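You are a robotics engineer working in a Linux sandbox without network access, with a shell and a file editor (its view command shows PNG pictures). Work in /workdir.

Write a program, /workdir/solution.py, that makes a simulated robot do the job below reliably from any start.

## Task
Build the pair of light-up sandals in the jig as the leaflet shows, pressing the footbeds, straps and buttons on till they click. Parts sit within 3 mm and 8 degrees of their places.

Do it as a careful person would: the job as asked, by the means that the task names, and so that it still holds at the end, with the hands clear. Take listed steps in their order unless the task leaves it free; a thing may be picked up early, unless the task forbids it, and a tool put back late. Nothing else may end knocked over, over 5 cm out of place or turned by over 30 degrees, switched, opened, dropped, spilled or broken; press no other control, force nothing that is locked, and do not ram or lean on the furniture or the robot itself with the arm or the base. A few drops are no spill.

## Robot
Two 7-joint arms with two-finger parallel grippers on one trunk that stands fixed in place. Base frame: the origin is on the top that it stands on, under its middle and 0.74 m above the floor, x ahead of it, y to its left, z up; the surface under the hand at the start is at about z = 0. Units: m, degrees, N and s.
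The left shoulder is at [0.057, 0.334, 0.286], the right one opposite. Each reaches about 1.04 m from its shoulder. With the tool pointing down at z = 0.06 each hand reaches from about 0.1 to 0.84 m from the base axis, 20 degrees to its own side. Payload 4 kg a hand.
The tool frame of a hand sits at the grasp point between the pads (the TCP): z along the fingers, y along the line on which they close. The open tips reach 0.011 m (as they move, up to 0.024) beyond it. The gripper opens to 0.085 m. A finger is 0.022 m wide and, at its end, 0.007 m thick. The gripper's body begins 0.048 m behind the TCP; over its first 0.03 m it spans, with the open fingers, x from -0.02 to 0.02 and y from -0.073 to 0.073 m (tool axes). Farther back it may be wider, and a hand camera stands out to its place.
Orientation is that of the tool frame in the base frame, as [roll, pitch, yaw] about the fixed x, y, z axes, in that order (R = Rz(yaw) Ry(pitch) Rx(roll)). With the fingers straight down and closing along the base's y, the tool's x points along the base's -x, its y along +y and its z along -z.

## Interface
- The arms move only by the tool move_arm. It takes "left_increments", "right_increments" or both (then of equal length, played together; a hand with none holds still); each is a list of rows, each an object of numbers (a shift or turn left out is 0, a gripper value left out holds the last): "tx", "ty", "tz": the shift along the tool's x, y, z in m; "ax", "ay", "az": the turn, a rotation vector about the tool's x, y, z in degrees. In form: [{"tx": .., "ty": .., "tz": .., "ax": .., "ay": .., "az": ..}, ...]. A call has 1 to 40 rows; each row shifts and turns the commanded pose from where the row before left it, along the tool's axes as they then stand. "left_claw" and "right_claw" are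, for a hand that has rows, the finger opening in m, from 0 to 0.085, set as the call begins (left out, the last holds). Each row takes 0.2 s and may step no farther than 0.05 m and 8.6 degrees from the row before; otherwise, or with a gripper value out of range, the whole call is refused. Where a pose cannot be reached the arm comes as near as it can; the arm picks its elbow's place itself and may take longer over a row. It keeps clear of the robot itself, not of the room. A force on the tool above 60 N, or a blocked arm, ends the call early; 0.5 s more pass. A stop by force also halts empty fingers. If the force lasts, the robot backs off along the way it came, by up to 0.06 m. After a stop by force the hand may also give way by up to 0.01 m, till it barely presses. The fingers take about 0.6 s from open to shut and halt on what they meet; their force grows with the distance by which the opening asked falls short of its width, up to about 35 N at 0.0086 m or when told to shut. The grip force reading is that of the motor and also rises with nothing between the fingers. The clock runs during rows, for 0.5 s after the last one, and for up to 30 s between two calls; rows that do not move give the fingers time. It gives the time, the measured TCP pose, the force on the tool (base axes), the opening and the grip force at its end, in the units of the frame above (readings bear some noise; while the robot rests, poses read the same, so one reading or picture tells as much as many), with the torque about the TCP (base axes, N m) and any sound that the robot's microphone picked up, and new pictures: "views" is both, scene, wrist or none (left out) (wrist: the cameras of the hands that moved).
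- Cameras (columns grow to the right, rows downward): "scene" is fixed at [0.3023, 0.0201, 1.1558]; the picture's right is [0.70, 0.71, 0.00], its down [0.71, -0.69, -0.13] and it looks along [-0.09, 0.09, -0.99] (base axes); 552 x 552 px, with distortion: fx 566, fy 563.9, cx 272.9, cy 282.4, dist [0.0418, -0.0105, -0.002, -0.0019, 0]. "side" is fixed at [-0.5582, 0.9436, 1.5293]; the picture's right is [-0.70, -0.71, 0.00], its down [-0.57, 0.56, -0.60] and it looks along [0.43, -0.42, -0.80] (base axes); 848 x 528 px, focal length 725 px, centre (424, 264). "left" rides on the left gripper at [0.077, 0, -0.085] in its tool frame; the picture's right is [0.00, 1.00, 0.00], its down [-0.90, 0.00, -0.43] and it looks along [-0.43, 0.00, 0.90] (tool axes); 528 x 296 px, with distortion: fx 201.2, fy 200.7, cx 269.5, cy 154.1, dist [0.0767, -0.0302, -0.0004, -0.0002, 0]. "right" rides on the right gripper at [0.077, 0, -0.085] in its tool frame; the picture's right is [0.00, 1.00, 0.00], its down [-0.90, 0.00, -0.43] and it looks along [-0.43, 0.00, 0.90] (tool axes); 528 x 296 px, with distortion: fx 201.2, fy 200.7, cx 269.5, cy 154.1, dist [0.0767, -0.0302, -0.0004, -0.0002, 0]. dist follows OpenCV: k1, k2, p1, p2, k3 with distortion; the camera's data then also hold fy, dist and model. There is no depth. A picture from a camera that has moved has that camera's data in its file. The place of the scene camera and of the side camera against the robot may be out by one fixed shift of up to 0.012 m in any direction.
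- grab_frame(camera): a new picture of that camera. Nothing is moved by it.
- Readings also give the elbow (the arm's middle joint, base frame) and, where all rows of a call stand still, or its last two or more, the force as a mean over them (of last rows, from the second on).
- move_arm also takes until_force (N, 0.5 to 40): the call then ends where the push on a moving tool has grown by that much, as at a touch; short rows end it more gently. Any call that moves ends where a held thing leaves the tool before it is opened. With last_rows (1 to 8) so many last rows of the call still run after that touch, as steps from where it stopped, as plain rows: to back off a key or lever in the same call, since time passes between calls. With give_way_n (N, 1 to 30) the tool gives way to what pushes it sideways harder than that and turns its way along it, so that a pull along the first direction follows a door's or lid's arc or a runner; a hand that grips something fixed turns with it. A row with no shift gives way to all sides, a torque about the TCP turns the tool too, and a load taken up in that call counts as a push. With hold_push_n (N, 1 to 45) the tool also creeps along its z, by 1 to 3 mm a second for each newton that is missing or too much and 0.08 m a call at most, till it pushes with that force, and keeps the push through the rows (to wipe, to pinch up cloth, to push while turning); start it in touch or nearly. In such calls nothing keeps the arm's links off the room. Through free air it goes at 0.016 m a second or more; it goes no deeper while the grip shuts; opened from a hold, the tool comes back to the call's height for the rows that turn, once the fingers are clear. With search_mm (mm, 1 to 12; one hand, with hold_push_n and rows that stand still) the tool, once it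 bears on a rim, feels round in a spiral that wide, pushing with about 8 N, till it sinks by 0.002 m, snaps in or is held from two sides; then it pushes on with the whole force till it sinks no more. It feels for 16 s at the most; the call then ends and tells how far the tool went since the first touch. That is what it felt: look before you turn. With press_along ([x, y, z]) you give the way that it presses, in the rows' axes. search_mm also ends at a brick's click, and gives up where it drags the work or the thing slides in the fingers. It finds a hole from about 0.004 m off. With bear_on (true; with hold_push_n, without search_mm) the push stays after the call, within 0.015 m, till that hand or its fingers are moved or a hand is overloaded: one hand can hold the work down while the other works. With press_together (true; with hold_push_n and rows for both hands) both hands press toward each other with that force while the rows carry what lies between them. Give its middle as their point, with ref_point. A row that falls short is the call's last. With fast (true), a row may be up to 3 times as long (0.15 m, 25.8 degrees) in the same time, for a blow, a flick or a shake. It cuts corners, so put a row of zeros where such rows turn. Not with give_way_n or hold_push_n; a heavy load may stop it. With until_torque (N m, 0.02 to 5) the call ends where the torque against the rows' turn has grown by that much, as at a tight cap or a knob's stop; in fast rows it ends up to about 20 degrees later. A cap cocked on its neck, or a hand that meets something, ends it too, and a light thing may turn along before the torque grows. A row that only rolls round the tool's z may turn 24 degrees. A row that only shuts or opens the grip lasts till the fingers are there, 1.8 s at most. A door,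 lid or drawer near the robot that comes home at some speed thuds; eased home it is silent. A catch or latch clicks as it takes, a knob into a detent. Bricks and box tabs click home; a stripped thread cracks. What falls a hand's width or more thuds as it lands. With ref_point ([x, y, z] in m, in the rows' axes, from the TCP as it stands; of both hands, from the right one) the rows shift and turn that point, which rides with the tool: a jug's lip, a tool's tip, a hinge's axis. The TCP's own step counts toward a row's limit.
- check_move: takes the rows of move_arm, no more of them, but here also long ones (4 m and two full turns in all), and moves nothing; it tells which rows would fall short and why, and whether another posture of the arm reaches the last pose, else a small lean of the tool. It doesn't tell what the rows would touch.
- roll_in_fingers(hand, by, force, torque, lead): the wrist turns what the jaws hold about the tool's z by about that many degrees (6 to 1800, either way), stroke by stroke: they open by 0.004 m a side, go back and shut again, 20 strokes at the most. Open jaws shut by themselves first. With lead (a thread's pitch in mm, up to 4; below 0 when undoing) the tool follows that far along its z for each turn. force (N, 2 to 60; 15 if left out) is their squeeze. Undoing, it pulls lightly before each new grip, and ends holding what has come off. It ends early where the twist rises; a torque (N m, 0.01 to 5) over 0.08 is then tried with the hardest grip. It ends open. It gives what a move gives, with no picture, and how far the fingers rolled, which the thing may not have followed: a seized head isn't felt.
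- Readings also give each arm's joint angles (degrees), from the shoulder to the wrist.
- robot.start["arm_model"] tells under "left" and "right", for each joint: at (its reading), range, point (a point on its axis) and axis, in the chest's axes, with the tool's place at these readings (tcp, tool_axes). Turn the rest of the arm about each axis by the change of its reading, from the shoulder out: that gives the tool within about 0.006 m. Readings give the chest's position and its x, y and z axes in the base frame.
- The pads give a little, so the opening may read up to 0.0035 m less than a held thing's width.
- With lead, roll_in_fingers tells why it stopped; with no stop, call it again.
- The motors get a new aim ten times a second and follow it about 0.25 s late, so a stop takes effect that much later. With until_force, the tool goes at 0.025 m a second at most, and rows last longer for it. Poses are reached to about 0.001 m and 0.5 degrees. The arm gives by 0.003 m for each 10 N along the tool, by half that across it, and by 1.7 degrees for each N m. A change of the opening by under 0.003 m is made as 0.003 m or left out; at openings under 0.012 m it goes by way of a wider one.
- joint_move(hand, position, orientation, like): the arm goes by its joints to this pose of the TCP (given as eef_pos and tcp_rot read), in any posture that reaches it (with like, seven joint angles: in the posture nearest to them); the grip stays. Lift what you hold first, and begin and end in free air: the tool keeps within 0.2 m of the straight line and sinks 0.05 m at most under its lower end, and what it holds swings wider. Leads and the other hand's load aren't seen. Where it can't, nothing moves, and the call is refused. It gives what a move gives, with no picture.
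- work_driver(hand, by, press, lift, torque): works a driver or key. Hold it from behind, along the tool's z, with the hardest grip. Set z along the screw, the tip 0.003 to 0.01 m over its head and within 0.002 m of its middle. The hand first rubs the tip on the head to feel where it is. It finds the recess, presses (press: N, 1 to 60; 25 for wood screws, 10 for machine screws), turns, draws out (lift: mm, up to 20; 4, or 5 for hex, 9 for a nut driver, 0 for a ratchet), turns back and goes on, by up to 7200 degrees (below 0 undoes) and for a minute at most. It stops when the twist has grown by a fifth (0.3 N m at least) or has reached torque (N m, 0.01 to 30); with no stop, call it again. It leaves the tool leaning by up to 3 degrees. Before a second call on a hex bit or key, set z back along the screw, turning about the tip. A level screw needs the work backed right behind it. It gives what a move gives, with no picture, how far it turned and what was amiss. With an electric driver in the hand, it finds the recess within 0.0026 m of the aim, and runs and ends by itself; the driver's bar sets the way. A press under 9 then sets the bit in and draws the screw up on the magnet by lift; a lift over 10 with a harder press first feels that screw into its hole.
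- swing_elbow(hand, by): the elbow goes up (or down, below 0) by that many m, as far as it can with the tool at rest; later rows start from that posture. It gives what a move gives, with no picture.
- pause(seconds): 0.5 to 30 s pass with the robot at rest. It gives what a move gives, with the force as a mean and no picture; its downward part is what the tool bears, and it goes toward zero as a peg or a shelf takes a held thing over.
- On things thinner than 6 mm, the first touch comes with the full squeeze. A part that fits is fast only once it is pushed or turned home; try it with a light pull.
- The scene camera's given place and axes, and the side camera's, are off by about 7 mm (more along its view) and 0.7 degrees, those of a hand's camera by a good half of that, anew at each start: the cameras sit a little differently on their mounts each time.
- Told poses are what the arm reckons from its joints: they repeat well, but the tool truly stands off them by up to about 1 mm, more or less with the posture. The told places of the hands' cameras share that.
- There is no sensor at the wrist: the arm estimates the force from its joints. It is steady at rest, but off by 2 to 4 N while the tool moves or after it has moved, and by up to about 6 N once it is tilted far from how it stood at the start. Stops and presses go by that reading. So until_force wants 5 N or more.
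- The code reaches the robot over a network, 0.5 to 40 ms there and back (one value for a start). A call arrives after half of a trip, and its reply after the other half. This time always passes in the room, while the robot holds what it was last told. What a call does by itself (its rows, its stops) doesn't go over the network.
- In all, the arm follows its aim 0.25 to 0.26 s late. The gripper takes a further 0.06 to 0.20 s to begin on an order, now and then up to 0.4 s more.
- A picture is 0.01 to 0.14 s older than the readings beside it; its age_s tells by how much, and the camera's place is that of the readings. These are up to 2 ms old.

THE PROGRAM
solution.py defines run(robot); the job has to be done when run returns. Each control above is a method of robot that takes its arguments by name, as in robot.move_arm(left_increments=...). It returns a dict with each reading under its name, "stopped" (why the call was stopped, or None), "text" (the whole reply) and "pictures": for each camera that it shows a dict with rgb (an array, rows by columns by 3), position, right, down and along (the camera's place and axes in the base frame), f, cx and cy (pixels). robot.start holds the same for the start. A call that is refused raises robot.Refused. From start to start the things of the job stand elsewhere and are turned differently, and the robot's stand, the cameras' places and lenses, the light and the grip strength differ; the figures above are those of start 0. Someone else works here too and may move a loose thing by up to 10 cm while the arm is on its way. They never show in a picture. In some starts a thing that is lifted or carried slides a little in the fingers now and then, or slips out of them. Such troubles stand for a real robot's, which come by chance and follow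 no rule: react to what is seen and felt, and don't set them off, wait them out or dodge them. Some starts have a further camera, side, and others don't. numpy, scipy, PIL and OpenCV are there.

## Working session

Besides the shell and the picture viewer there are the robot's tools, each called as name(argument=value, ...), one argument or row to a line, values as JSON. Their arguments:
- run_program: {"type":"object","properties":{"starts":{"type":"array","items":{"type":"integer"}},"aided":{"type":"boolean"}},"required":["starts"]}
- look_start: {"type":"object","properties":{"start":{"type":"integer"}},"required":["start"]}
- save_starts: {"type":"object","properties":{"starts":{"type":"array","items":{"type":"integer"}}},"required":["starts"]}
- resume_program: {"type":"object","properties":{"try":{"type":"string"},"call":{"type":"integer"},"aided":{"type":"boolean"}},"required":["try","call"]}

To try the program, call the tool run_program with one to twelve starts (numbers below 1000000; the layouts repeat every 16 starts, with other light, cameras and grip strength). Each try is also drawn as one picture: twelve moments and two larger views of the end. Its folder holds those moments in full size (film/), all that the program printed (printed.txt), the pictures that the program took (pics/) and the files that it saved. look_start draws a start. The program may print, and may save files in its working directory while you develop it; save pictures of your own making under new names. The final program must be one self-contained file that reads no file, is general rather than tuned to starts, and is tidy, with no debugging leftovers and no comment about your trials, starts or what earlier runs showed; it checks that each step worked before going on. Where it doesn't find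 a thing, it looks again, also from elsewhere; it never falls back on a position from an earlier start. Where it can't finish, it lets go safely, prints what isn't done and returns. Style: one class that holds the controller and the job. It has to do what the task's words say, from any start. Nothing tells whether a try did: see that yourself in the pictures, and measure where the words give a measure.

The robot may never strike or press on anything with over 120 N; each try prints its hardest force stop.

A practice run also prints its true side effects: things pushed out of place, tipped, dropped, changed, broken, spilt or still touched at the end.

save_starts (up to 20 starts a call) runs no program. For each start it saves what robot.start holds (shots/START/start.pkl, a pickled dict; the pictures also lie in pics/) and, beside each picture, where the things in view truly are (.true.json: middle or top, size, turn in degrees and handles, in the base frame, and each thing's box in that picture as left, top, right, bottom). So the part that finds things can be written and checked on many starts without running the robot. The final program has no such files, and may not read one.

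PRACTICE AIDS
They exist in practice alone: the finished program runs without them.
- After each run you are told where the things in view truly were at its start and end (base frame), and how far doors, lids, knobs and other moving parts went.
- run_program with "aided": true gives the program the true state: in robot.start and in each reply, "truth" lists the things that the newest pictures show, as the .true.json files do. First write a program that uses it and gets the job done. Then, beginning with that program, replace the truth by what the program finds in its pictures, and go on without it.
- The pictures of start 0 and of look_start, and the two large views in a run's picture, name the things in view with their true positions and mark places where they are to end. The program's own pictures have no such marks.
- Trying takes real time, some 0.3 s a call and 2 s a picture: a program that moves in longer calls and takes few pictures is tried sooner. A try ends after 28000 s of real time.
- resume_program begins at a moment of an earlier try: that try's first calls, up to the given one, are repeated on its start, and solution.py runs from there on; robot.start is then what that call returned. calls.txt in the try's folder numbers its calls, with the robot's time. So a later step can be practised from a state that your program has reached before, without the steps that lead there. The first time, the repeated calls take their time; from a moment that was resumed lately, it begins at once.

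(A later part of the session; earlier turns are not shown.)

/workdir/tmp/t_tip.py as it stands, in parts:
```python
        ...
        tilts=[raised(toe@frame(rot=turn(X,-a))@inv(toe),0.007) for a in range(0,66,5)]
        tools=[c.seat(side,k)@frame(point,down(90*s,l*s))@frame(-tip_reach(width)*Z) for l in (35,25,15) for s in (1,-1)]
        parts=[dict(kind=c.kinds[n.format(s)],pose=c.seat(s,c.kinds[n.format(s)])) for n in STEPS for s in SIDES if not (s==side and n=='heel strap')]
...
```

```bash
cd /workdir && cat src/5_find.py
```

```text
    # ------------------------------------------------------------ finding the jig

    def spot_jig(self, view):
        """The jig's rough pose in this picture and its score: a dark plate with two light nests."""
        cell = 0.004
        xs, ys = np.arange(-0.1, 0.65, cell), np.arange(-0.6, 0.6, cell)
        grid = np.stack([*np.meshgrid(xs, ys), np.full((len(ys), len(xs)), JIG_TOP / 1000)], -1)
        rgb = cv2.remap(view["rgb"], self.project(view, grid).astype(np.float32), None, cv2.INTER_LINEAR)
        grey = rgb.max(2)
        seen = grey > 0
        if seen.mean() < 0.05:
            return 0.0, None
        dark = np.clip(3.6 - 5 * grey / np.median(grey[seen]), -1, 1) * seen
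        best = 0.0, None
        for yaw in range(-102, -77, 3):
            def area(outline):
                corners = level(outline, 0) @ turn(Z, yaw).T / (1000 * cell) + 50
                return cv2.fillPoly(np.zeros((101, 101), np.float32), [np.int32(np.round(corners[:, :2]))], 1)

            plate, around = area(oblong(*np.multiply(JIG_HALF, 2))), area(oblong(*np.multiply(JIG_HALF, 2.3)))
            nests = sum(area(sole_outline(side) + [x, 0]) for side, x in NEST_X.items())
            pattern = sum(weight * mask / mask.sum() for weight, mask in
                          ((0.5, plate - nests), (-0.3, nests), (-0.2, around - plate)))
            score = cv2.filter2D(dark, -1, pattern, borderType=cv2.BORDER_CONSTANT)
            row, column = np.unravel_index(score.argmax(), score.shape)
            if score.max() > best[0]:
                best = float(score.max()), frame([xs[column], ys[row], 0], yaw=yaw)
        return best

    def vantage(self, hands, target, distance, bearing, slant=0):
        """A picture of the target from a wrist camera that has a free sight of it, best at this bearing and lean."""
        paths, costs = [], []
        for hand in hands:
            if self.opening(hand) < 0.06 and self.clearance(hand, self.joints(hand)[None], OPEN, 0.05)[0] > 0.005:
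                self.move(hand, claw=OPEN, rest=2)
        for yaw, lean, back in itertools.product(range(-180, 180, 30), (0, 15, -25), (0, 0.04)):
            tool = frame(rot=down(yaw, lean))
            sight = tool[:3, :3] @ turn(Y, -15) @ Z
            if (self.room_gap(target - np.outer(np.arange(0.03, distance + back, 0.02), sight)) > 0).all():
                tool[:3, 3] = target - (distance + back) * sight - (tool @ CAMERA)[:3, 3]
                paths.append([tool])
                costs.append(abs(lean - slant) / 40 + abs(wrap(yaw - bearing)) / 30 + 40 * back)
        reached = paths and self.reach(hands, paths, np.array(costs), TRAVEL_FLOOR - 0.02)
        return self.look(reached[0]) if reached else None

    def find_jig(self, views):
        for attempt in range(5):
            score, pose = best_of([self.spot_jig(view) for view in views])
            self.jig = frame([0.22, 0, 0], yaw=-90) if pose is None else pose
            self.leaflet = self.jig @ frame(0.11 * Y)
            if score > 0.4:
                return
            view = self.vantage(["left"], np.array([0.15, 0.15 * (-1) ** attempt, 0]), 0.5, 45 * attempt)
            views = [self.look("scene")] + [view] * (view is not None)
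        raise RuntimeError("the jig isn't to be seen")

    def learn_mount(self, hand, views):
        """How well these views of the jig and the fingers can be matched, how the camera then sits, and the jig."""
        def scene(delta):
            cameras = [view["tool"] @ mount @ nudge(delta[:6]) for view in views]
            return [(view, camera, *thing) for view, camera in zip(views, cameras) for thing in
                    ((*view["hiders"][0], []), (self.jig_model, jig @ nudge(delta[6:]), view["hiders"]))]

        jigs = np.array([self.fit(view, self.jig_model, self.spot_jig(view)[1], (10, 10, 10, 0.7, 0.7, 4),
                                  (8, 8, 5, 3, 2))[0] for view in views])
        jig = frame(jigs[:, :3, 3].mean(0) * [1, 1, 0], yaw=np.median([heading(jig) for jig in jigs]))
        slopes = np.vstack([np.c_[-view["camera"][:3, :3], X, Y] for view in views])
        shifts = np.linalg.lstsq(slopes, (jigs - jig)[:, :3, 3].ravel(), rcond=0.01)[0]
        mount, jig = self.mount[hand] @ frame(shifts[:3]), frame([*shifts[3:], 0]) @ jig
        sigma = np.array([0.003] * 3 + [0.012] * 3 + [0.01, 0.01, 0.002, 1e-6, 1e-6, 0.1])
        delta, quality = max((self.adjust(scene, sigma, radii) for radii in ((5, 4, 3, 2), (9, 7, 5, 3, 2))),
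                             key=lambda result: result[1])
        return quality, mount @ nudge(delta[:6]), jig @ nudge(delta[6:])

    def spot_leaflet(self, views):
        """The score and pose of the leaflet's stand by its print in these views; the origin is under its front edge."""
        sheet, shades, results = leaflet_print(), [], []
        for view in views:
            free = ~self.silhouette(view, view["hiders"], 15) if view["hiders"] else np.ones(view["rgb"].shape[:2])
            shades.append(np.float32(np.dstack([np.log(cv2.blur(view["rgb"].mean(2), (3, 3)) + 10) * free, free])))
        plane = 0.005 * np.stack([*np.meshgrid(np.arange(-58, 68), np.arange(60)), np.zeros((60, 126))], -1)
        for ahead, yaw in itertools.product(np.arange(0.11, 0.3, 0.004), range(-14, 15, 2)):
            pose, ink, count = self.jig @ frame([0, ahead, 0], yaw=yaw), 0, 0.1
            points = carry(pose @ frame(rot=turn(X, LEAFLET_TILT)), plane)
            for view, shade in zip(views, shades):
                flat = cv2.remap(shade, np.float32(self.project(view, points)), None, cv2.INTER_LINEAR)
                around = cv2.blur(flat, (19, 17))
                ink += (around[..., 0] / (around[..., 1] + 1e-4) * flat[..., 1] - flat[..., 0]).clip(-0.4, 0.4)
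                count += flat[..., 1]
            scores = cv2.matchTemplate(ink / np.sqrt(count), sheet, cv2.TM_CCOEFF_NORMED)[0]
            results.append((scores.max(), pose @ frame((0.005 * scores.argmax() - 0.08) * X)))
        return best_of(results)

    def find_leaflet(self, views):
        """Place the leaflet by these views, or else by new ones; gives the views that it took."""
        for bearing in (0, 90, -90, 0):
            score, pose = self.spot_leaflet(views)
            if score > 0.33:
                self.leaflet = pose
                return views
            view = self.vantage(SIDES, carry(self.jig, np.array([0.02, 0.15, 0.29])), 0.2, bearing)
            views = views + [view] * (view is not None)
        raise RuntimeError("the leaflet isn't to be seen")

    def calibrate(self, hand):
        """Learn how the hand's camera sits from pictures of the jig, and give those pictures."""
        views = []
        for bearings, least in (((0, 100, -100), 0.78), ((50, -50, 180), 0.6)):
            views += [view for bearing in bearings if (view := self.vantage([hand], self.jig[:3, 3], 0.25, bearing))
                      and self.spot_jig(view)[0] > 0.3]
            quality, mount, jig = self.learn_mount(hand, views) if len(views) > 1 else (0, None, None)
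            if quality > least:
                self.mount[hand], self.jig = mount, jig
                return [dict(view, camera=view["tool"] @ mount) for view in views]
        raise RuntimeError(f"the {hand} hand's camera doesn't make out the jig")

    # ------------------------------------------------------------ finding the parts

    @staticmethod
    def coloured(view, family):
        """Where the picture has the colours of this family, and the tint of each spot."""
        low, high, least, _ = FAMILIES[family]
        hue, saturation, value = np.moveaxis(cv2.cvtColor(view["rgb"], cv2.COLOR_RGB2HSV), 2, 0)
        saturation = saturation * value / (value + 15)
        tint = np.dstack([np.cos(np.radians(hue)), np.sin(np.radians(hue)), 0 * hue])
        tint *= np.clip((saturation - 0.1) / 0.4, 0, 1)[..., None]
        return ((hue - low) % 360 < (high - low) % 360) & (saturation > least), tint

    @staticmethod
    def darkness(view, covered):
        """From 0 to 1: how much darker than the ground around it each grey spot is."""
        grey = view["rgb"].max(2)
        plain = (np.ptp(view["rgb"], axis=2) < 0.15 * grey + 8) & ~covered
        bench = np.float32(plain & (grey > 0.6 * np.median(np.append(grey[~covered], 0))))
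        around = cv2.blur(grey * bench, (61, 61)) / (cv2.blur(bench, (61, 61)) + 1e-3)
        return np.clip(0.5 + 4 * (0.62 - grey / (around + 1)), 0, 1) * plain

    def patches(self, view, mask, covered):
        """The mask's patches that lie whole on the bench; those close together count as one."""
        _, ids, _, middles = cv2.connectedComponentsWithStats(cv2.dilate(np.uint8(mask), np.ones((5, 5))))
        ids, edge = ids * mask, np.pad(covered[1:-1, 1:-1], 1, constant_values=True)
        eye, groups, areas = view["camera"][:3, 3], [], np.bincount(ids.ravel())
        for i in sorted(range(1, len(areas)), key=lambda i: -areas[i]):
            place = self.on_level(view, middles[i], 0.01)
            across, ahead, _ = carry(inv(self.jig), place)
            if areas[i] > 3 and abs(across) < 0.65 and -0.38 < ahead < 0.47 and length(place - eye) < 0.55:
                near = [members for first, members in groups if length(first - place) < 0.016]
                near[0].append(i) if near else groups.append((place, [i]))
        for place, members in groups:
            patch = np.isin(ids, members)
            if not (patch & edge).any() and self.room_gap(np.linspace(place, eye, 20)).min() > -0.015:
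                yield patch

    @staticmethod
    def cut_out(view, tint, patch, weight=1.0):
        """A window around the patch, with the tints in it and how much each of its spots counts."""
        left, top, width, height = cv2.boundingRect(np.uint8(patch))
        pad = max(width, height) // 3 + 4
        window = (left - pad, top - pad, width + 2 * pad, height + 2 * pad)
        grown_patch = cv2.dilate(np.uint8(patch), np.ones((3, 3)))
        image = np.dstack([tint * grown_patch[..., None], np.ones(patch.shape) * weight])
        image = cv2.blur(cv2.warpAffine(np.float32(image), np.c_[np.eye(2), -np.array(window[:2])], window[2:]), (2, 2))
        return dict(view=view, window=window, seen=image[..., :3], weight=image[..., 3:])

    def lay_over(self, cut, model, pose, centred=False):
        """How well the model's colours cover those in the cut-out; if centred, it is first shifted onto them."""
        view, window, seen = cut["view"], cut["window"], cut["seen"]
        labels = self.draw(view, [(model, pose)], window, int(np.clip(200 // max(window[2:]), 1, 4)))
        drawn = cv2.blur(cv2.resize(TINTS[labels], window[2:], interpolation=cv2.INTER_AREA), (3, 3))
        if length(drawn * cut["weight"]).sum() < 1:
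            return 0.0, pose
        if centred:
            ours, theirs = (middle_of(length(image)) + window[:2] for image in (drawn * cut["weight"], seen))
            drawn = cv2.warpAffine(drawn, np.c_[np.eye(2), theirs - ours], window[2:])
            z = carry(pose, model["dots"].mean(0))[2]
            pose = frame(np.subtract(*self.on_level(view, np.array([theirs, ours]), z))) @ pose
        drawn *= cut["weight"]
        return 1 - 1.5 * length(drawn - seen).sum() / (length(drawn) + length(seen)).sum(), pose

    def recognise(self, view, kinds, tint, patch):
        """(score, kind, pose) for each of these kinds that may be what makes the patch."""
        cut, extent = self.cut_out(view, tint, patch), cv2.boundingRect(np.uint8(patch))[2:]
        for kind in kinds:
            model, turns, guesses, tried = kind["model"], kind["period"] > 30, [], np.zeros(0)
            place = self.on_level(view, middle_of(np.float32(patch)), model["dots"][:, 2].mean()) * [1, 1, 0]
            for yaw in range(0, kind["period"], 12) if turns else [0]:
                pose = frame(place, yaw=yaw) @ frame(-model["dots"].mean(0) * [1, 1, 0])
                size = np.ptp(self.project(view, carry(pose, model["dots"][::3])), axis=0)
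                if (abs(size - extent) < 0.3 * size.max() + 3).all():
                    guesses.append(self.lay_over(cut, model, pose, centred=True))
            for overlap, pose in sorted(guesses, key=lambda guess: -guess[0]):
                if overlap > 0.15 and len(tried) < 3 and (abs(wrap(heading(pose) - tried, kind["period"])) > 20).all():
                    tried = np.append(tried, heading(pose))
                    pose, quality = self.fit(view, model, pose, (5, 5, 0, 0, 0, 15 * turns), (4, 3, 2))
                    yield (2 * self.lay_over(cut, model, pose)[0] + quality) / 3, kind, pose

    def recognise_outsole(self, view, kinds, patch):
        """(score, kind, pose) for each outsole whose round pocket may be this patch."""
        place = self.on_level(view, middle_of(np.float32(patch)), 0.01) * [1, 1, 0]
        scale = view["focal"][0] / length(place - view["camera"][:3, 3])
        if not 0.012 < math.sqrt(patch.sum()) / scale < 0.045:
            return
        spots = np.array([(x, y, BED_FLOOR) for y in (-20, -11, -2, -50, -62) for x in (-18, 0, 18)]) / 1000
        guesses = []
        for yaw in range(0, 360, 4):
            pose = frame(place, yaw=yaw) @ frame([0, -0.0415, 0])
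            at = np.float32(self.project(view, carry(pose, spots))).reshape(-1, 3, 2)
            grey = cv2.remap(view["rgb"], at, None, cv2.INTER_LINEAR).min(2)
            guesses.append(((grey[:, ::2].min(1) - grey[:, 1]).mean() / (grey.mean() + 20), pose))
        contrast, pose = best_of(guesses)
        for kind in kinds if contrast > 0.3 else []:
            fitted, quality = self.fit(view, kind["model"], pose, (5, 5, 0, 0, 0, 8), (6, 4, 3, 2))
            yield quality, kind, fitted

    def silhouette(self, view, things, grow):
        return cv2.dilate(np.uint8(self.draw(view, things) > 0), np.ones((grow, grow))) > 0

    def open_bench(self, view):
        """Where the picture looks onto the bench, rather than the leaflet, a box, a column or the room."""
        spots = np.stack(np.meshgrid(*(np.arange(1.5, size, 4) for size in view["rgb"].shape[1::-1])), -1)
        places = self.on_level(view, spots, 0.008)
        across, ahead, _ = np.moveaxis(carry(inv(self.jig), places), -1, 0)
        clear = (across > -0.6) & (-0.35 < ahead) & (ahead < 0.46)
        clear[clear] = self.room_gap(np.linspace(places[clear], view["camera"][:3, 3], 24)).min(0) > -0.002
        return cv2.resize(np.float32(clear), view["rgb"].shape[1::-1]) > 0.5

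    def detect(self, view):
        """The loose parts that this picture shows."""
        covered, parts = self.silhouette(view, view["hiders"], 7), []
        known = covered | self.silhouette(view, [(self.jig_model["plate"], self.jig), *self.bodies(self.built())], 3)
        for family, (*_, enough) in FAMILIES.items():
            kinds = [kind for kind in self.kinds.values() if kind["family"] == family]
            mask, tint = self.coloured(view, family)
< truncated lines 234-237 >
...["hiders"], 3))
                mask, tint = dark > 0.5, dark[..., None] * Z
            for patch in self.patches(view, mask, covered):
                results = list(self.recognise_outsole(view, kinds, patch) if family == "brown"
                               else self.recognise(view, kinds, tint, patch))
                if results and best_of(results)[0] > enough:
                    score, kind, pose = best_of(results)
                    worth = score - length((pose - view["camera"])[:3, 3]) - 0.5 * (family == "dark")
                    parts.append(dict(kind=kind, pose=pose, worth=worth))
        return parts

    # ------------------------------------------------------------ keeping stock

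    @staticmethod
    def bodies(parts):
        return [(part["kind"]["model"], part["pose"]) for part in parts]

    def built(self):
        return [part for sandal in self.sandals.values() for part in sandal.values()]

    @staticmethod
    def overlap(a, b):
        """Whether the middle of one part lies on the other."""
        dots = [np.float32(carry(part["pose"], part["kind"]["model"]["dots"][::4])[:, :2]) for part in (a, b)]
        return length((a["pose"] - b["pose"])[:2, 3]) < 0.12 and any(
            cv2.pointPolygonTest(cv2.convexHull(p), q.mean(0).tolist(), True) > -0.008 for p, q in (dots, dots[::-1]))

    def take_stock(self, view):
        """Merge the parts in this picture into the list of loose ones, mark that piece of bench as seen, and give them.

        While a part is known to have fallen, nothing new is taken at first sight: it may lie any way up."""
        parts = self.detect(view)
        for part in parts:
            olds = [old for old in self.loose if self.overlap(old, part)]
            known = any(old["kind"] is part["kind"] for old in olds)
            if all(part["worth"] > old["worth"] - 0.1 for old in olds) and (known or not self.fallen):
                self.loose = [old for old in self.loose if not self.overlap(old, part)] + [part]
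        cells, eye = carry(self.jig, self.cells), view["camera"][:3, 3]
        free = ~self.silhouette(view, view["hiders"] + self.bodies(self.built()), 25)
        odd = np.max([self.likeness(view["rgb"], paint) for paint in PAINTS if paint != "brown"], axis=0) > 0.7
        odd &= free & self.open_bench(view) & ~self.silhouette(view, view["hiders"] + self.bodies(self.loose), 7)
        odd = self.sample(view, cv2.dilate(cv2.erode(np.uint8(odd), np.ones((3, 3))), np.ones((21, 21))), cells)
        free = self.sample(view, np.pad(free[15:-15, 15:-15], 15), cells)
        near = np.clip((0.5 - length(cells - eye)) / 0.2, 0, 1)
        near *= self.room_gap(np.linspace(cells + 0.01 * Z, eye, 12)).min(0) > 0
        self.unseen = np.maximum(self.unseen * (1 - 0.9 * free * near), 3 * odd * near * self.interest)
        return parts

    def forget(self, part):
        self.loose = [other for other in self.loose if other is not part]

    def lose(self, place, fallen=False):
        """The part being worked on is somewhere around this place."""
        self.last_place = place * [1, 1, 0]
        self.fallen |= fallen
        around = np.exp(-(length(carry(self.jig, self.cells) - self.last_place) / 0.15) ** 2)
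        self.unseen, self.interest = self.unseen + 2 * around, np.maximum(self.interest, around)

    def search(self):
        """Look at the piece of bench that is least known, the nearer to the last place the better; gives the view."""
        cells = carry(self.jig, self.cells)
        self.unseen *= self.room_gap(cells) > 0
        near = np.exp(-(length(cells[:, None] - cells) / 0.09) ** 2)
        best = (near @ self.unseen * (self.unseen > 0) * np.exp(-length(cells - self.last_place) / 0.5)).argmax()
        self.unseen *= 1 - 0.5 * near[best]
        self.interest *= 1 - 0.7 * near[best]
        view = self.vantage(SIDES, cells[best], 0.29, self.random.uniform(-180, 180))
        if view is not None:
            self.take_stock(view)
        return view

    def stock(self, kind):
        """The likeliest loose parts of this kind, as many as are still needed, and whether that is all of them."""
        count = sum(name == kind["name"] for _, name in self.todo())
        parts = sorted((part for part in self.loose if part["kind"] is kind), key=lambda part: -part["worth"])
        return parts[:count], len(parts) >= count

    def survey(self):
        """Look over the bench till all the parts have been seen."""
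        self.last_place = self.jig[:3, 3]
        for _ in range(24):
            if self.unseen.max() < 1.5 and all(self.stock(kind)[1] for kind in self.kinds.values()):
                break
            view = self.search()
            self.last_place = self.last_place if view is None else view["camera"][:3, 3] * [1, 1, 0]

    def find(self, kind):
        """The loose part of this kind that is nearest to the last place; None if there is none."""
        studied = []
        for attempt in range(30):
            if self.stock(kind)[1] and not self.fallen:
                break
            view = self.search()
            if view is not None and (self.fallen or attempt > 2 and not self.stock(kind)[1]):
                clues = [clue for clue in self.clues(view, kind)
                         if sum(length(clue - old) < 0.03 for old in studied) < 2]
                if clues:
                    studied.append(clues[0])
                    self.study(kind, clues[0])
        self.fallen = False
        return min(self.stock(kind)[0], key=lambda part: length(part["pose"][:3, 3] - self.last_place), default=None)

    # ------------------------------------------------------------ finding a part that lies any way up

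    def traces(self, view, kind):
        """The tints in the picture that a stray part of this kind would explain, and how much each spot counts."""
        parts = self.loose + self.built()
        alike = [(part["kind"]["colours"], part["pose"]) for part in parts if part["kind"]["family"] == kind["family"]]
        clear = self.open_bench(view) & ~self.silhouette(view, view["hiders"] + alike, 7)
        behind = self.silhouette(view, view["hiders"] + self.bodies(parts), 3)
        mask, tint = self.coloured(view, kind["family"])
        if kind["family"] == "dark":
            plate = np.uint8(self.silhouette(view, [(self.jig_model["plate"], self.jig)], 1) & ~behind)
            grounds = [clear & (cv2.erode(ground, np.ones((5, 5))) > 0) for ground in (plate, 1 - plate)]
            dark, clear = sum(self.darkness(view, ~ground) for ground in grounds), grounds[0] | grounds[1]
            mask = cv2.morphologyEx(np.uint8(dark > 0.5), cv2.MORPH_OPEN, np.ones((4, 4))) > 0
            tint = dark[..., None] * Z
        mask &= clear
        return tint * mask[..., None], np.where(behind & ~mask, 0.4, 1) * clear

    def clues(self, view, kind):
        """Places at which this picture shows traces of a stray part of this kind, the likeliest first."""
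        strength, eye, found = length(self.traces(view, kind)[0]), view["camera"][:3, 3], []
        if kind["paints"]:
            strength *= np.max([self.likeness(view["rgb"], paint) for paint in kind["paints"]], axis=0)
        count, ids = cv2.connectedComponents(cv2.dilate(np.uint8(strength > 0.3), np.ones((7, 7))))
        for i in range(1, count):
            place = self.on_level(view, middle_of(np.float32(strength * (ids == i))), 0.012)
            area = strength[ids == i].sum() * (length(place - eye) / view["focal"][0]) ** 2
            if area > 3e-5 and length(place - eye) < 0.45:
                found.append((min(area, 3e-4) * math.exp(-length(place - self.last_place) / 0.15), place))
        return [place for _, place in sorted(found, key=lambda clue: -clue[0])]

    def guess_poses(self, kind, cuts, centre):
        """Poses at which the part's colours cover those in the cut-outs: the best for each of several ways up."""
        def overlap(pose, centred=False):
            return np.mean([self.lay_over(cut, kind["colours"], pose @ origin, centred)[0] for cut in cuts])

        def sighted(pose):
            places = [self.lay_over(cut, kind["colours"], pose @ origin, True)[1] @ inv(origin)[:, 3] for cut in cuts]
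            sights = [unit((place - cut["view"]["camera"][:, 3])[:3]) for place, cut in zip(places, cuts)]
            across = [1.001 * np.eye(3) - np.outer(sight, sight) for sight in sights]
            crossing = np.linalg.solve(sum(across), sum(a @ place[:3] for a, place in zip(across, places)))
            return frame(crossing, pose[:3, :3])

        origin, guesses = frame(-kind["colours"]["dots"].mean(0)), []
        for up in itertools.product((0, 1, -1), repeat=3):
            if any(up) and math.degrees(math.atan2(up[1], up[0])) % 360 < kind["period"]:
                rot = Rotation.align_vectors([Z], [up])[0].as_matrix()
                poses = [frame(centre, turn(Z, yaw) @ rot) for yaw in range(0, 360, 20)]
                guesses.append(best_of([(overlap(pose, True) + 0.03 * (up == (0, 0, 1)), pose) for pose in poses]))
        for _, pose in sorted(guesses, key=lambda guess: -guess[0])[:6]:
            score, pose = best_of([(overlap(start), start) for start in (pose, sighted(pose))])
            for size in (2, 2, 1, 1, 1, 0.5, 0.5):
                for step in np.diag(np.repeat([0.002, 0.1], 3)) * size:
                    for moved in (pose @ nudge(step), pose @ nudge(-step)):
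                        score, pose = best_of([(score, pose), (overlap(moved), moved)])
            yield pose @ origin

    def cut_around(self, kind, views, place):
        """The middle of the traces that these pictures show near this place, and cut-outs of those traces."""
        size, traces, cuts = length(kind["model"]["dots"] - kind["middle"]).max(), [], []
        grid, votes = place * [1, 1, 0] + 0.003 * np.mgrid[-16:17, -16:17, 1:24].reshape(3, -1).T, 0
        for view in views:
            tint, weight = self.traces(view, kind)
            scale = view["focal"][0] / length(place - view["camera"][:3, 3])
            votes += np.sqrt(self.sample(view, cv2.GaussianBlur(length(tint), None, scale * size / 2), grid))
            traces.append((tint, weight, scale))
        centre = grid[votes.argmax()]
        for view, (tint, weight, scale) in zip(views, traces):
            around = np.stack(np.meshgrid(*map(np.arange, weight.shape[::-1])), -1) - self.project(view, centre)
            patch = (length(tint) > 0) & (length(around) < scale * (1.5 * size + 0.005))
            if length(tint)[patch].sum() > 20:
                cuts.append(self.cut_out(view, tint, patch, weight))
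        return centre, cuts

    def hole_darkness(self, views, pose):
        """How much darker than its rim the middle of a button's underside looks, if it lies in this pose."""
        points = carry(pose, level(np.vstack([circle(0.001, 8), circle(0.0054, 8)]), 0))
        shades = [np.median(self.sample(view, view["rgb"].max(2), points).reshape(2, -1), axis=1) for view in views
                  if unit(pose[:3, 3] - view["camera"][:3, 3]) @ pose[:3, 2] > 0.3]
        return max((1 - hole / (rim + 1) for hole, rim in shades), default=0.35)

    def fit_freely(self, kind, cuts, guess, others, tilt):
        """The score and the pose at which the part meets all these cut-outs; it may tilt by about so many radians."""
        def scene(delta):
            pose = pivot @ nudge(delta) @ inv(pivot) @ guess
            return [(view, view["camera"], kind["model"], pose, others + view["hiders"]) for view in views]

        pivot, views = frame(middle(kind, guess)), [cut["view"] for cut in cuts]
        delta, quality = self.adjust(scene, np.array([0.003, 0.003, 0.003, tilt, tilt, 0.1]), (6, 4, 3, 2))
        pose = scene(delta)[0][3]
        return (2 * np.mean([self.lay_over(cut, kind["colours"], pose)[0] for cut in cuts]) + quality) / 3, pose

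    def locate(self, kind, views, place, guesses):
        """The score and the pose of a stray part of this kind, from pictures of it from several sides."""
        def doubt(pose):
            return max(twin[2, :3] @ self.doubted for twin in twins(kind, pose)) > 0.9

        def buried(pose):
            return sum((depth_in(part["kind"], carry(inv(part["pose"]) @ pose, kind["corners"])) > 0.001).mean()
                       for part in near if part["kind"]["family"] == "teal")

        (centre, cuts), results = self.cut_around(kind, views, place), [(0.0, None)]
        near = [part for part in self.loose + self.built() if length(part["pose"][:3, 3] - centre) < 0.15]
        for guess in [*guesses, *self.guess_poses(kind, cuts, centre)] if len(cuts) > 1 else []:
            free = self.fit_freely(kind, cuts, guess, self.bodies(near), 0.1)
            lying = self.fit_freely(kind, cuts, toppled(kind, free[1]), self.bodies(near), 1e-6)
            for (score, pose), bonus in ((free, 0), (lying, 0.04)):
                if "stud" in kind:
                    pose = max(pose, rolled(kind, pose), key=lambda p: self.hole_darkness(views, p) - 0.2 * doubt(p))
                if "reversible" in kind and pose[2, 2] < 0:
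                    pose = rolled(kind, pose)
                results.append((score + bonus + 0.01 * pose[2, 2] - 0.06 * doubt(pose) - buried(pose), pose))
        return best_of(results)

    def study(self, kind, place):
        """Look at this place from three sides and from above, and take a part of this kind into stock however it lies.

        A black bar looks alike from all its sides; it is taken to lie flat unless the fingers have felt otherwise."""
        bearing, distance = self.random.uniform(0, 120), 0.18 + 0.4 * np.ptp(kind["model"]["dots"])
        views = [view for way, slant in ((0, -25), (60, 15), (120, -25), (240, -25))
                 if (view := self.vantage(SIDES, place, distance, bearing + way, slant))]
        guesses = [part["pose"] for view in views for part in self.take_stock(view) if part["kind"] is kind]
        score, pose = self.locate(kind, views, place, guesses) if len(views) > 1 else (0.0, None)
        if score > 0.36:
            if kind["family"] == "dark" and abs(pose[2, 1]) < 0.7:
                to_flat = math.degrees(math.atan2(pose[2, 0], pose[2, 2]))
                pose = rolled(kind, pose, to_flat + 90 * (self.doubted[2] > 0.9))
            pose = raised(pose, -carry(pose, kind["model"]["dots"])[:, 2].min(initial=0))
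            centre = middle(kind, pose)
            if pose[2, 2] > 0.98 and centre[2] < kind["middle"][2] + 0.004:
                pose = frame(centre * [1, 1, 0], yaw=heading(pose)) @ frame(-kind["middle"] * [1, 1, 0])
            part = dict(kind=kind, pose=pose, worth=1.0 if on_bench(pose) else 2.0)
            self.loose = [part, *(old for old in self.loose if not self.overlap(old, part)
                                  or old["kind"] is not kind and on_bench(old["pose"]))]
            self.last_place, self.fallen, self.doubted = centre * [1, 1, 0], False, 0 * Z
```

```bash
cd /workdir && cat harness.py wrap_corner.py; cat dev.py | head -80
```

```text
"""Development only: lets go of parts in mid-carry, to try the recoveries."""
import os,re,numpy as np,dev
from main import *
class Fail(BaseException): pass
def dropper(base,chance=0.7,only=None,seed=None,far=0.0):
    class D(base):
        patience=10**6
        def __init__(s,robot):
            base.__init__(s,robot); s.plan=None; s.rng=np.random.default_rng(seed or int(re.search(r'(\d+)_start(\d+)',os.getcwd()).expand(r'\1\2'))); s.log=[]; s.stats=[]
        def note(s,*a):
            s.w('NOTE',*a); s.log.append(f"#{s.robot.n} "+str(a[0]).split(': ')[-1][:28])
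            if s.ctx and len(s.log)>7: raise Fail()
        def drop(s,phase):
            if not s.held or s.plan!=phase: return
            s.plan=None; held,s.held=s.held,None; hand=held['hand']; s.w('DROP',phase); s.dropped=s.robot.n,phase
            d=turn(Z,s.rng.uniform(0,360))@X*s.rng.uniform(0,0.07)*(phase not in('low','far')); goal=frame(d)@s.aim[hand]
            if phase!='low': goal=goal@frame(rot=turn(Y,s.rng.uniform(-20,20)))@frame(rot=turn(X,s.rng.uniform(-10,10)))
            if not np.isfinite(s.rank(hand,[[s.aim[hand],goal]],OPEN)[0][0]): goal=s.aim[hand]
            start=s.aim[hand]; way=twist(inv(start)@goal); n=max(int(length(way[3:])/0.12)+1,4)
            s.play(hand,[start@nudge(way*(k+1)/n) for k in range(n)]+[goal],claw=max(held['width'],s.opening(hand))+0.004)
            s.move(hand,claw=held['width']-SQUEEZE,rest=3); s.held=held; s.feel_load()
        def travel(s,hand,tool,posture):
            s.drop('lift')
            if s.held and s.plan=='far':
                spots=[carry(s.jig,np.array([s.rng.uniform(-0.58,0.58),s.rng.uniform(0.24,0.38),0])) for _ in range(400)]
                spots=[p for p in spots if s.room_gap(p+0.02*Z)>0.025][:30]; s.plan='busy'
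                got=s.reach([hand],[[frame(p+0.17*Z,down(y))] for p in spots for y in (0,90,180,270)],s.rng.uniform(0,3,4*len(spots)))
                s.plan='far' if got else 'way'; s.drop('far')
            if s.held and s.plan=='way':
                way=s.route(hand,posture,True)
                if way:
                    q=s.joints(hand); q=q+(way[0]-q)*s.rng.uniform(0.2,0.9); pose=s.chain(s.arms[hand],q[None])[2][0]
                    base.travel(s,hand,pose,q); s.drop('way')
            return base.travel(s,hand,tool,posture)
        def align(s,side,hand,kind):
            s.drop('over')
            if s.plan=='low':
                s.move(hand,raised(s.aim[hand],-s.rng.uniform(0,LIFT-s.seat(side,kind)[2,3]-0.03))); s.drop('low')
            return base.align(s,side,hand,kind)
        def install(s,side,kind):
            s.log=[]; s.dropped=None; t=s.reading['time']; n=s.robot.n; ok=True
            s.plan=s.rng.choice(['lift','way','over','low'],p=[0.3,0.35,0.2,0.15]) if s.rng.uniform()<chance and (not only or re.search(only,kind['name'])) else None
            if s.plan and s.rng.uniform()<far: s.plan='far'
            try: base.install(s,side,kind)
            except (Fail,RuntimeError):
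                ok=False; s.sandals[side][kind['name']]=dict(kind=kind,pose=s.seat(side,kind)); s.fallen=False; s.hindrance=None
            dt=s.reading['time']-t; s.stats.append((bool(s.dropped),ok,dt)); s.w('RESULT',ok,side,kind['name'],s.dropped,'%.0f s'%dt,s.log)
            if not ok or len(s.log)>1+bool(s.dropped): print('ok' if ok else 'FAIL',n,side[0],kind['name'].split()[-1 if kind['period']==360 and 'heel' not in kind['name'] else 0],s.dropped and s.dropped[1],'%.0fs'%dt,'; '.join(s.log[bool(s.dropped):][:3]),len(s.log))
            if sum(not x[1] for x in s.stats)>2: raise dev.End()
        def build(s):
            try: base.build(s)
            finally: print('drops',sum(x[0] for x in s.stats),'failed',sum(not x[1] for x in s.stats),'of',len(s.stats))
    return D

def corner(base,mode,limit=1500):
    """mode 'leaflet': inlays fall on the leaflet's foot; mode 'button': buttons fall on the sandals."""
    class C(base):
        patience=10**6
        def __init__(s,robot):
            base.__init__(s,robot); s.plan=None; s.rng=np.random.default_rng(int(re.search(r'(\d+)_start(\d+)',os.getcwd()).expand(r'\1\2'))); s.log=[]
        def todo(s):
            skip=('light','arch','ball') if mode=='button' else ('footbed','strap','button')
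            return [(a,n) for a,n in base.todo(s) if not any(k in n for k in skip)]
        def note(s,*a):
            s.w('NOTE',*a); s.log.append(f"#{s.robot.n} "+str(a[0]).split(': ')[-1][:22])
            if s.ctx and len(s.log)>8: raise Fail()
        def look(s,camera):
            if s.reading['time']>limit: raise dev.End()
            return base.look(s,camera)
        def drag(s,part,dots):
            s.w('DRAG',(middle(part['kind'],part['pose'])*1e3).round()); s.log.append('drag')
            return base.drag(s,part,dots)
        def release(s,hand):
            held,s.held=s.held,None; s.w('DROP',mode); s.dropped=s.robot.n; s.plan=None
            s.move(hand,claw=max(held['width'],s.opening(hand))+0.004,rest=3)
            s.move(hand,claw=held['width']-SQUEEZE,rest=3); s.held=held; s.feel_load()
        def align(s,side,hand,kind):
            if s.plan and mode=='button':
                if s.rng.uniform()<0.5:
                    p=carry(s.seat(side,s.kinds['left outsole']),np.array([s.rng.uniform(-0.015,0.015),0.018,0.072]))
                else:
                    p=s.seat(side,kind)[:3,3]+[*s.rng.normal(0,0.003,2),s.rng.uniform(0.012,0.04)]
                s.move(hand,frame(p-(s.aim[hand]@s.held['grip'])[:3,3])@s.aim[hand],rest=2); s.release(hand)
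            elif s.plan:
                spots=[carry(s.leaflet,np.array([s.rng.uniform(-0.2,0.2),s.rng.uniform(-0.012,0.012),0.13])) for _ in range(10)]
                s.plan=None
                if s.reach([hand],[[frame(p,down(y)),frame(p-0.06*Z,down(y))] for p in spots for y in (0,90,180,270)],s.rng.uniform(0,3,40)):
                    s.move(hand,raised(s.aim[hand],-0.06),rest=2); s.release(hand)
                raise RuntimeError('no drop')
            return base.align(s,side,hand,kind)
        def install(s,side,kind):
            s.log=[]; s.dropped=None; t=s.reading['time']; n=s.robot.n; ok=True
            s.plan=('button' in kind['name']) if mode=='button' else 'outsole' not in kind['name']
            try: base.install(s,side,kind)
            except (Fail,RuntimeError):
                ok=False; s.sandals[side][kind['name']]=dict(kind=kind,pose=s.seat(side,kind)); s.fallen=False; s.hindrance=None
            except dev.End:
                print('TIME',n,side[0],kind['name'],'; '.join(s.log)); raise
            if s.dropped or not ok: print('ok' if ok else 'FAIL',n,side[0],kind['name'].split()[0],'%.0fs'%(s.reading['time']-t),'; '.join(s.log[1:])[:200])
    return C
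import sys,os,re; sys.path.insert(0,'/workdir')
from main import *
import dev,harness
def run(robot):
    n=int(re.search(r'_start(\d+)',os.getcwd()).group(1))
    dev.go(harness.corner(dev.traced(Cobbler),'leaflet' if n in (196,197,200) else 'button')(dev.Recorder(robot)))
"""Recording wrapper and replay robot (development only)."""
import pickle, sys, traceback, numpy as np
np.set_printoptions(precision=2,suppress=True,linewidth=220)
class Recorder:
    def __init__(s,robot,start=None):
        s._r=robot; s.start=start or robot.start; s.Refused=robot.Refused; s._f=open('log.pkl','wb'); pickle.dump(('start',{},start or robot.start),s._f); s.n=0
    def __getattr__(s,name):
        def call(**kw):
            s.n+=1
            try: out=getattr(s._r,name)(**kw)
            except s.Refused as e:
                pickle.dump((name,kw,str(e)),s._f); s._f.flush(); s.refusals=s.__dict__.get('refusals',0)+1; raise
            pickle.dump((name,kw,out),s._f); s._f.flush(); return out
        return call
def records(path):
    out=[]
    with open(path,'rb') as f:
        while True:
            try: out.append(pickle.load(f))
            except (EOFError,pickle.UnpicklingError): return out
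            if isinstance(out[-1],tuple) and out[-1][0]=='offset': out+=[('skip',{},'')]*(out.pop()[2])
class End(BaseException): pass
class Replay:
    class Refused(Exception): pass
        s.log=records(path); s.start=s.log[0][2]; s.n=0
    def __getattr__(s,name):
        def call(**kw):
            s.n+=1
            if s.n>=len(s.log) or s.log[s.n][0]!=name: raise End(f'call {s.n}: {name}')
            out=s.log[s.n][2]
            if isinstance(out,str): raise s.Refused(out)
            return out
        return call
import types, cv2
def views(path,mounts=None):
    """Cobbler and {call number: view} of a recorded run."""
    import main
    L=records(path); c=main.Cobbler(types.SimpleNamespace(start=L[0][2],Refused=KeyError)); V={}
    if mounts: c.mount.update(mounts)
    for i,(n,kw,out) in enumerate(L):
        if isinstance(out,str): continue
        if 'left_eef_pos' in out: c.reading=out
        if n=='grab_frame': V[i]=c.as_view(kw['camera'],out['pictures'][kw['camera']])
    return c,V,L
def overlay(c,v,things,centre=None,half=(264,148),scale=2,others=(),cam=None,colors=[(0,255,0),(255,0,255),(255,255,0),(0,255,255)]):
    from main import inv,carry
    cam=v['camera'] if cam is None else cam
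    ctr=np.array([264,148.]) if centre is None else c.pixels(v,carry(inv(cam),np.array(centre,float))); half=np.broadcast_to(half,2)
    M=np.array([[scale,0,(half[0]-ctr[0])*scale],[0,scale,(half[1]-ctr[1])*scale]])
    im=cv2.warpAffine(v['rgb'],M,(int(2*half[0]*scale),int(2*half[1]*scale)),flags=cv2.INTER_CUBIC).clip(0,255).astype(np.uint8)
    for k,(m,P) in enumerate(things):
        p=c.outline(v,m,inv(cam)@P,[(a,inv(cam)@b) for a,b in others if a is not m])[0]; at=c.pixels(v,carry(inv(cam)@P,p))
        for a in at@M[:,:2].T+M[:,2]: cv2.circle(im,tuple(np.round(a*16).astype(int).tolist()),12,colors[k%len(colors)],-1,cv2.LINE_AA,4)
    return im

def traced(base):
    """Subclass that writes what it does into out.txt and its fits into fits.pkl."""
    import main, time
    from main import twist, inv, heading, length
    class T(base):
        patience=10
        def __init__(s,robot):
            s.out=open('out.txt','w'); s.fits=open('fits.pkl','wb'); s.t0=time.time(); s.depth=0; s.ctx=[]
            base.__init__(s,robot)
        def w(s,*a):
            print(f"{s.robot.n:4d} {s.reading['time']:6.1f} r{time.time()-s.t0:4.0f}",'  '*len(s.ctx),*a,file=s.out,flush=True)
        def note(s,*a):
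            s.w('NOTE',*a)
            base.note(s,f'#{s.robot.n}',*[str(x)[:130] for x in a]); s.notes=getattr(s,'notes',0)+1
            if s.notes>s.patience: raise End()
        def fit(s,view,model,pose,spread,*a,**k):
            P,q=base.fit(s,view,model,pose,spread,*a,**k)
            who=sys._getframe(1).f_code.co_name
            if not who.startswith('recognise'):
                d=twist(inv(pose)@P); s.w('fit',who,'q%.2f'%q,'d',d[:3]*1e3,np.degrees(d[3:]),'at',P[:3,3]*1e3,'%.1f'%heading(P))
                pickle.dump(dict(n=s.robot.n,who=who,view={k_:v for k_,v in view.items() if k_!='rgb'},model=model,before=pose,pose=P,q=q,others=k.get('others',())),s.fits); s.fits.flush()
            return P,q
        def play(s,hand,poses,claw=None,**how):
            try: return base.play(s,hand,poses,claw,**how)
```

```bash
cd /workdir && sed -i 's/down(90\*s,l\*s))@frame(-tip_reach(width)\*Z) for l in (35,25,15)/down(90*s,-l*s))@frame(-tip_reach(width)*Z) for l in (35,25,15,5)/' tmp/t_tip.py && ./py tmp/t_tip.py
```

```text
12 [-0.01  0.24] [inf inf inf inf inf inf 1.7 1.6] [inf inf 0.3 0.2 0.5 0.5 inf inf] [inf inf inf inf 0.7 0.4 1.5 1.4] [inf inf inf inf 0.6 0.2 1.5 1.3]
10 [0.05 0.25] [inf inf 0.5 0.3 0.4 0.3 1.7 1.7] [inf inf inf inf inf inf 0.9 0.8] [0.3 0.2 0.6 0.5 inf inf inf inf] [inf inf inf inf inf inf inf inf]
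9 [0.07 0.25] [inf inf 0.6 0.5 0.3 0.2 0.8 0.7] [inf inf inf inf inf inf inf inf] [inf inf inf inf inf inf inf inf] [inf inf inf inf inf inf inf inf]
8 [-0.01  0.2 ] [inf inf inf inf inf inf inf inf] [inf inf 0.3 0.2 0.6 0.5 inf inf] [inf inf inf inf 0.7 0.4 inf inf] [inf inf inf inf 0.6 0.2 inf inf]
5 [-0.05  0.21] [inf inf inf inf 0.6 0.2 inf inf] [inf inf inf inf 0.6 0.4 inf inf] [inf inf 0.3 0.2 0.6 0.5 inf inf] [inf inf inf inf inf inf inf inf]
4 [0.07 0.22] [inf inf inf inf 0.6 0.3 inf inf] [inf inf inf inf 0.6 0.4 inf inf] [inf inf 0.4 0.3 0.4 0.3 inf inf] [inf inf inf inf inf inf inf inf]
7 [0.03 0.2 ] [inf inf inf inf inf inf inf inf] [inf inf inf inf inf inf inf inf] [inf inf 0.5 0.4 0.3 0.2 inf inf] [inf inf inf inf inf inf inf inf]
1 [-0.04  0.22] [inf inf inf inf inf inf inf inf] [inf inf 0.3 0.2 0.6 0.5 inf inf] [inf inf inf inf 0.7 0.4 inf inf] [inf inf inf inf 0.6 0.2 inf inf]
0 [-0.01  0.25] [inf inf inf inf inf inf inf inf] [2.4 1.5 inf inf inf inf inf inf] [inf inf inf inf inf inf 1.  0.9] [inf inf 0.2 0.2 0.5 0.4 inf inf]
6 [-0.03  0.22] [inf inf 0.4 0.4 0.4 0.4 inf inf] [inf inf inf inf inf inf inf inf] [0.3 0.4 0.6 0.6 inf inf inf inf] [inf inf inf inf inf inf inf inf]
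3 [0.04 0.23] [inf inf inf inf inf inf inf inf] [inf inf inf inf inf inf inf inf] [inf inf 0.5 0.4 0.3 0.2 1.6 1.5] [inf inf inf inf inf inf inf inf]
15 [0.05 0.23] [inf inf inf inf inf inf inf inf] [2.6 1.8 inf inf inf inf inf inf] [inf inf inf inf inf inf 2.3 2.3] [inf inf 0.2 0.3 0.4 0.6 inf inf]
14 [-0.04  0.18] [inf inf inf inf inf inf inf inf] [inf inf 0.4 0.3 0.4 0.3 inf inf] [inf inf inf inf 0.6 0.5 inf inf] [inf inf inf inf 0.6 0.4 inf inf]
13 [0.03 0.24] [inf inf inf inf 0.5 0.4 1.5 1.6] [inf inf inf inf 0.6 0.4 1.7 1.7] [inf inf 0.3 0.4 0.3 0.4 2.2 2.3] [inf inf inf inf inf inf 1.4 1.3]
[5.9, 5.9, 7.6, 7.6, 9.4, 9.4, 11.3, 11.3]
```

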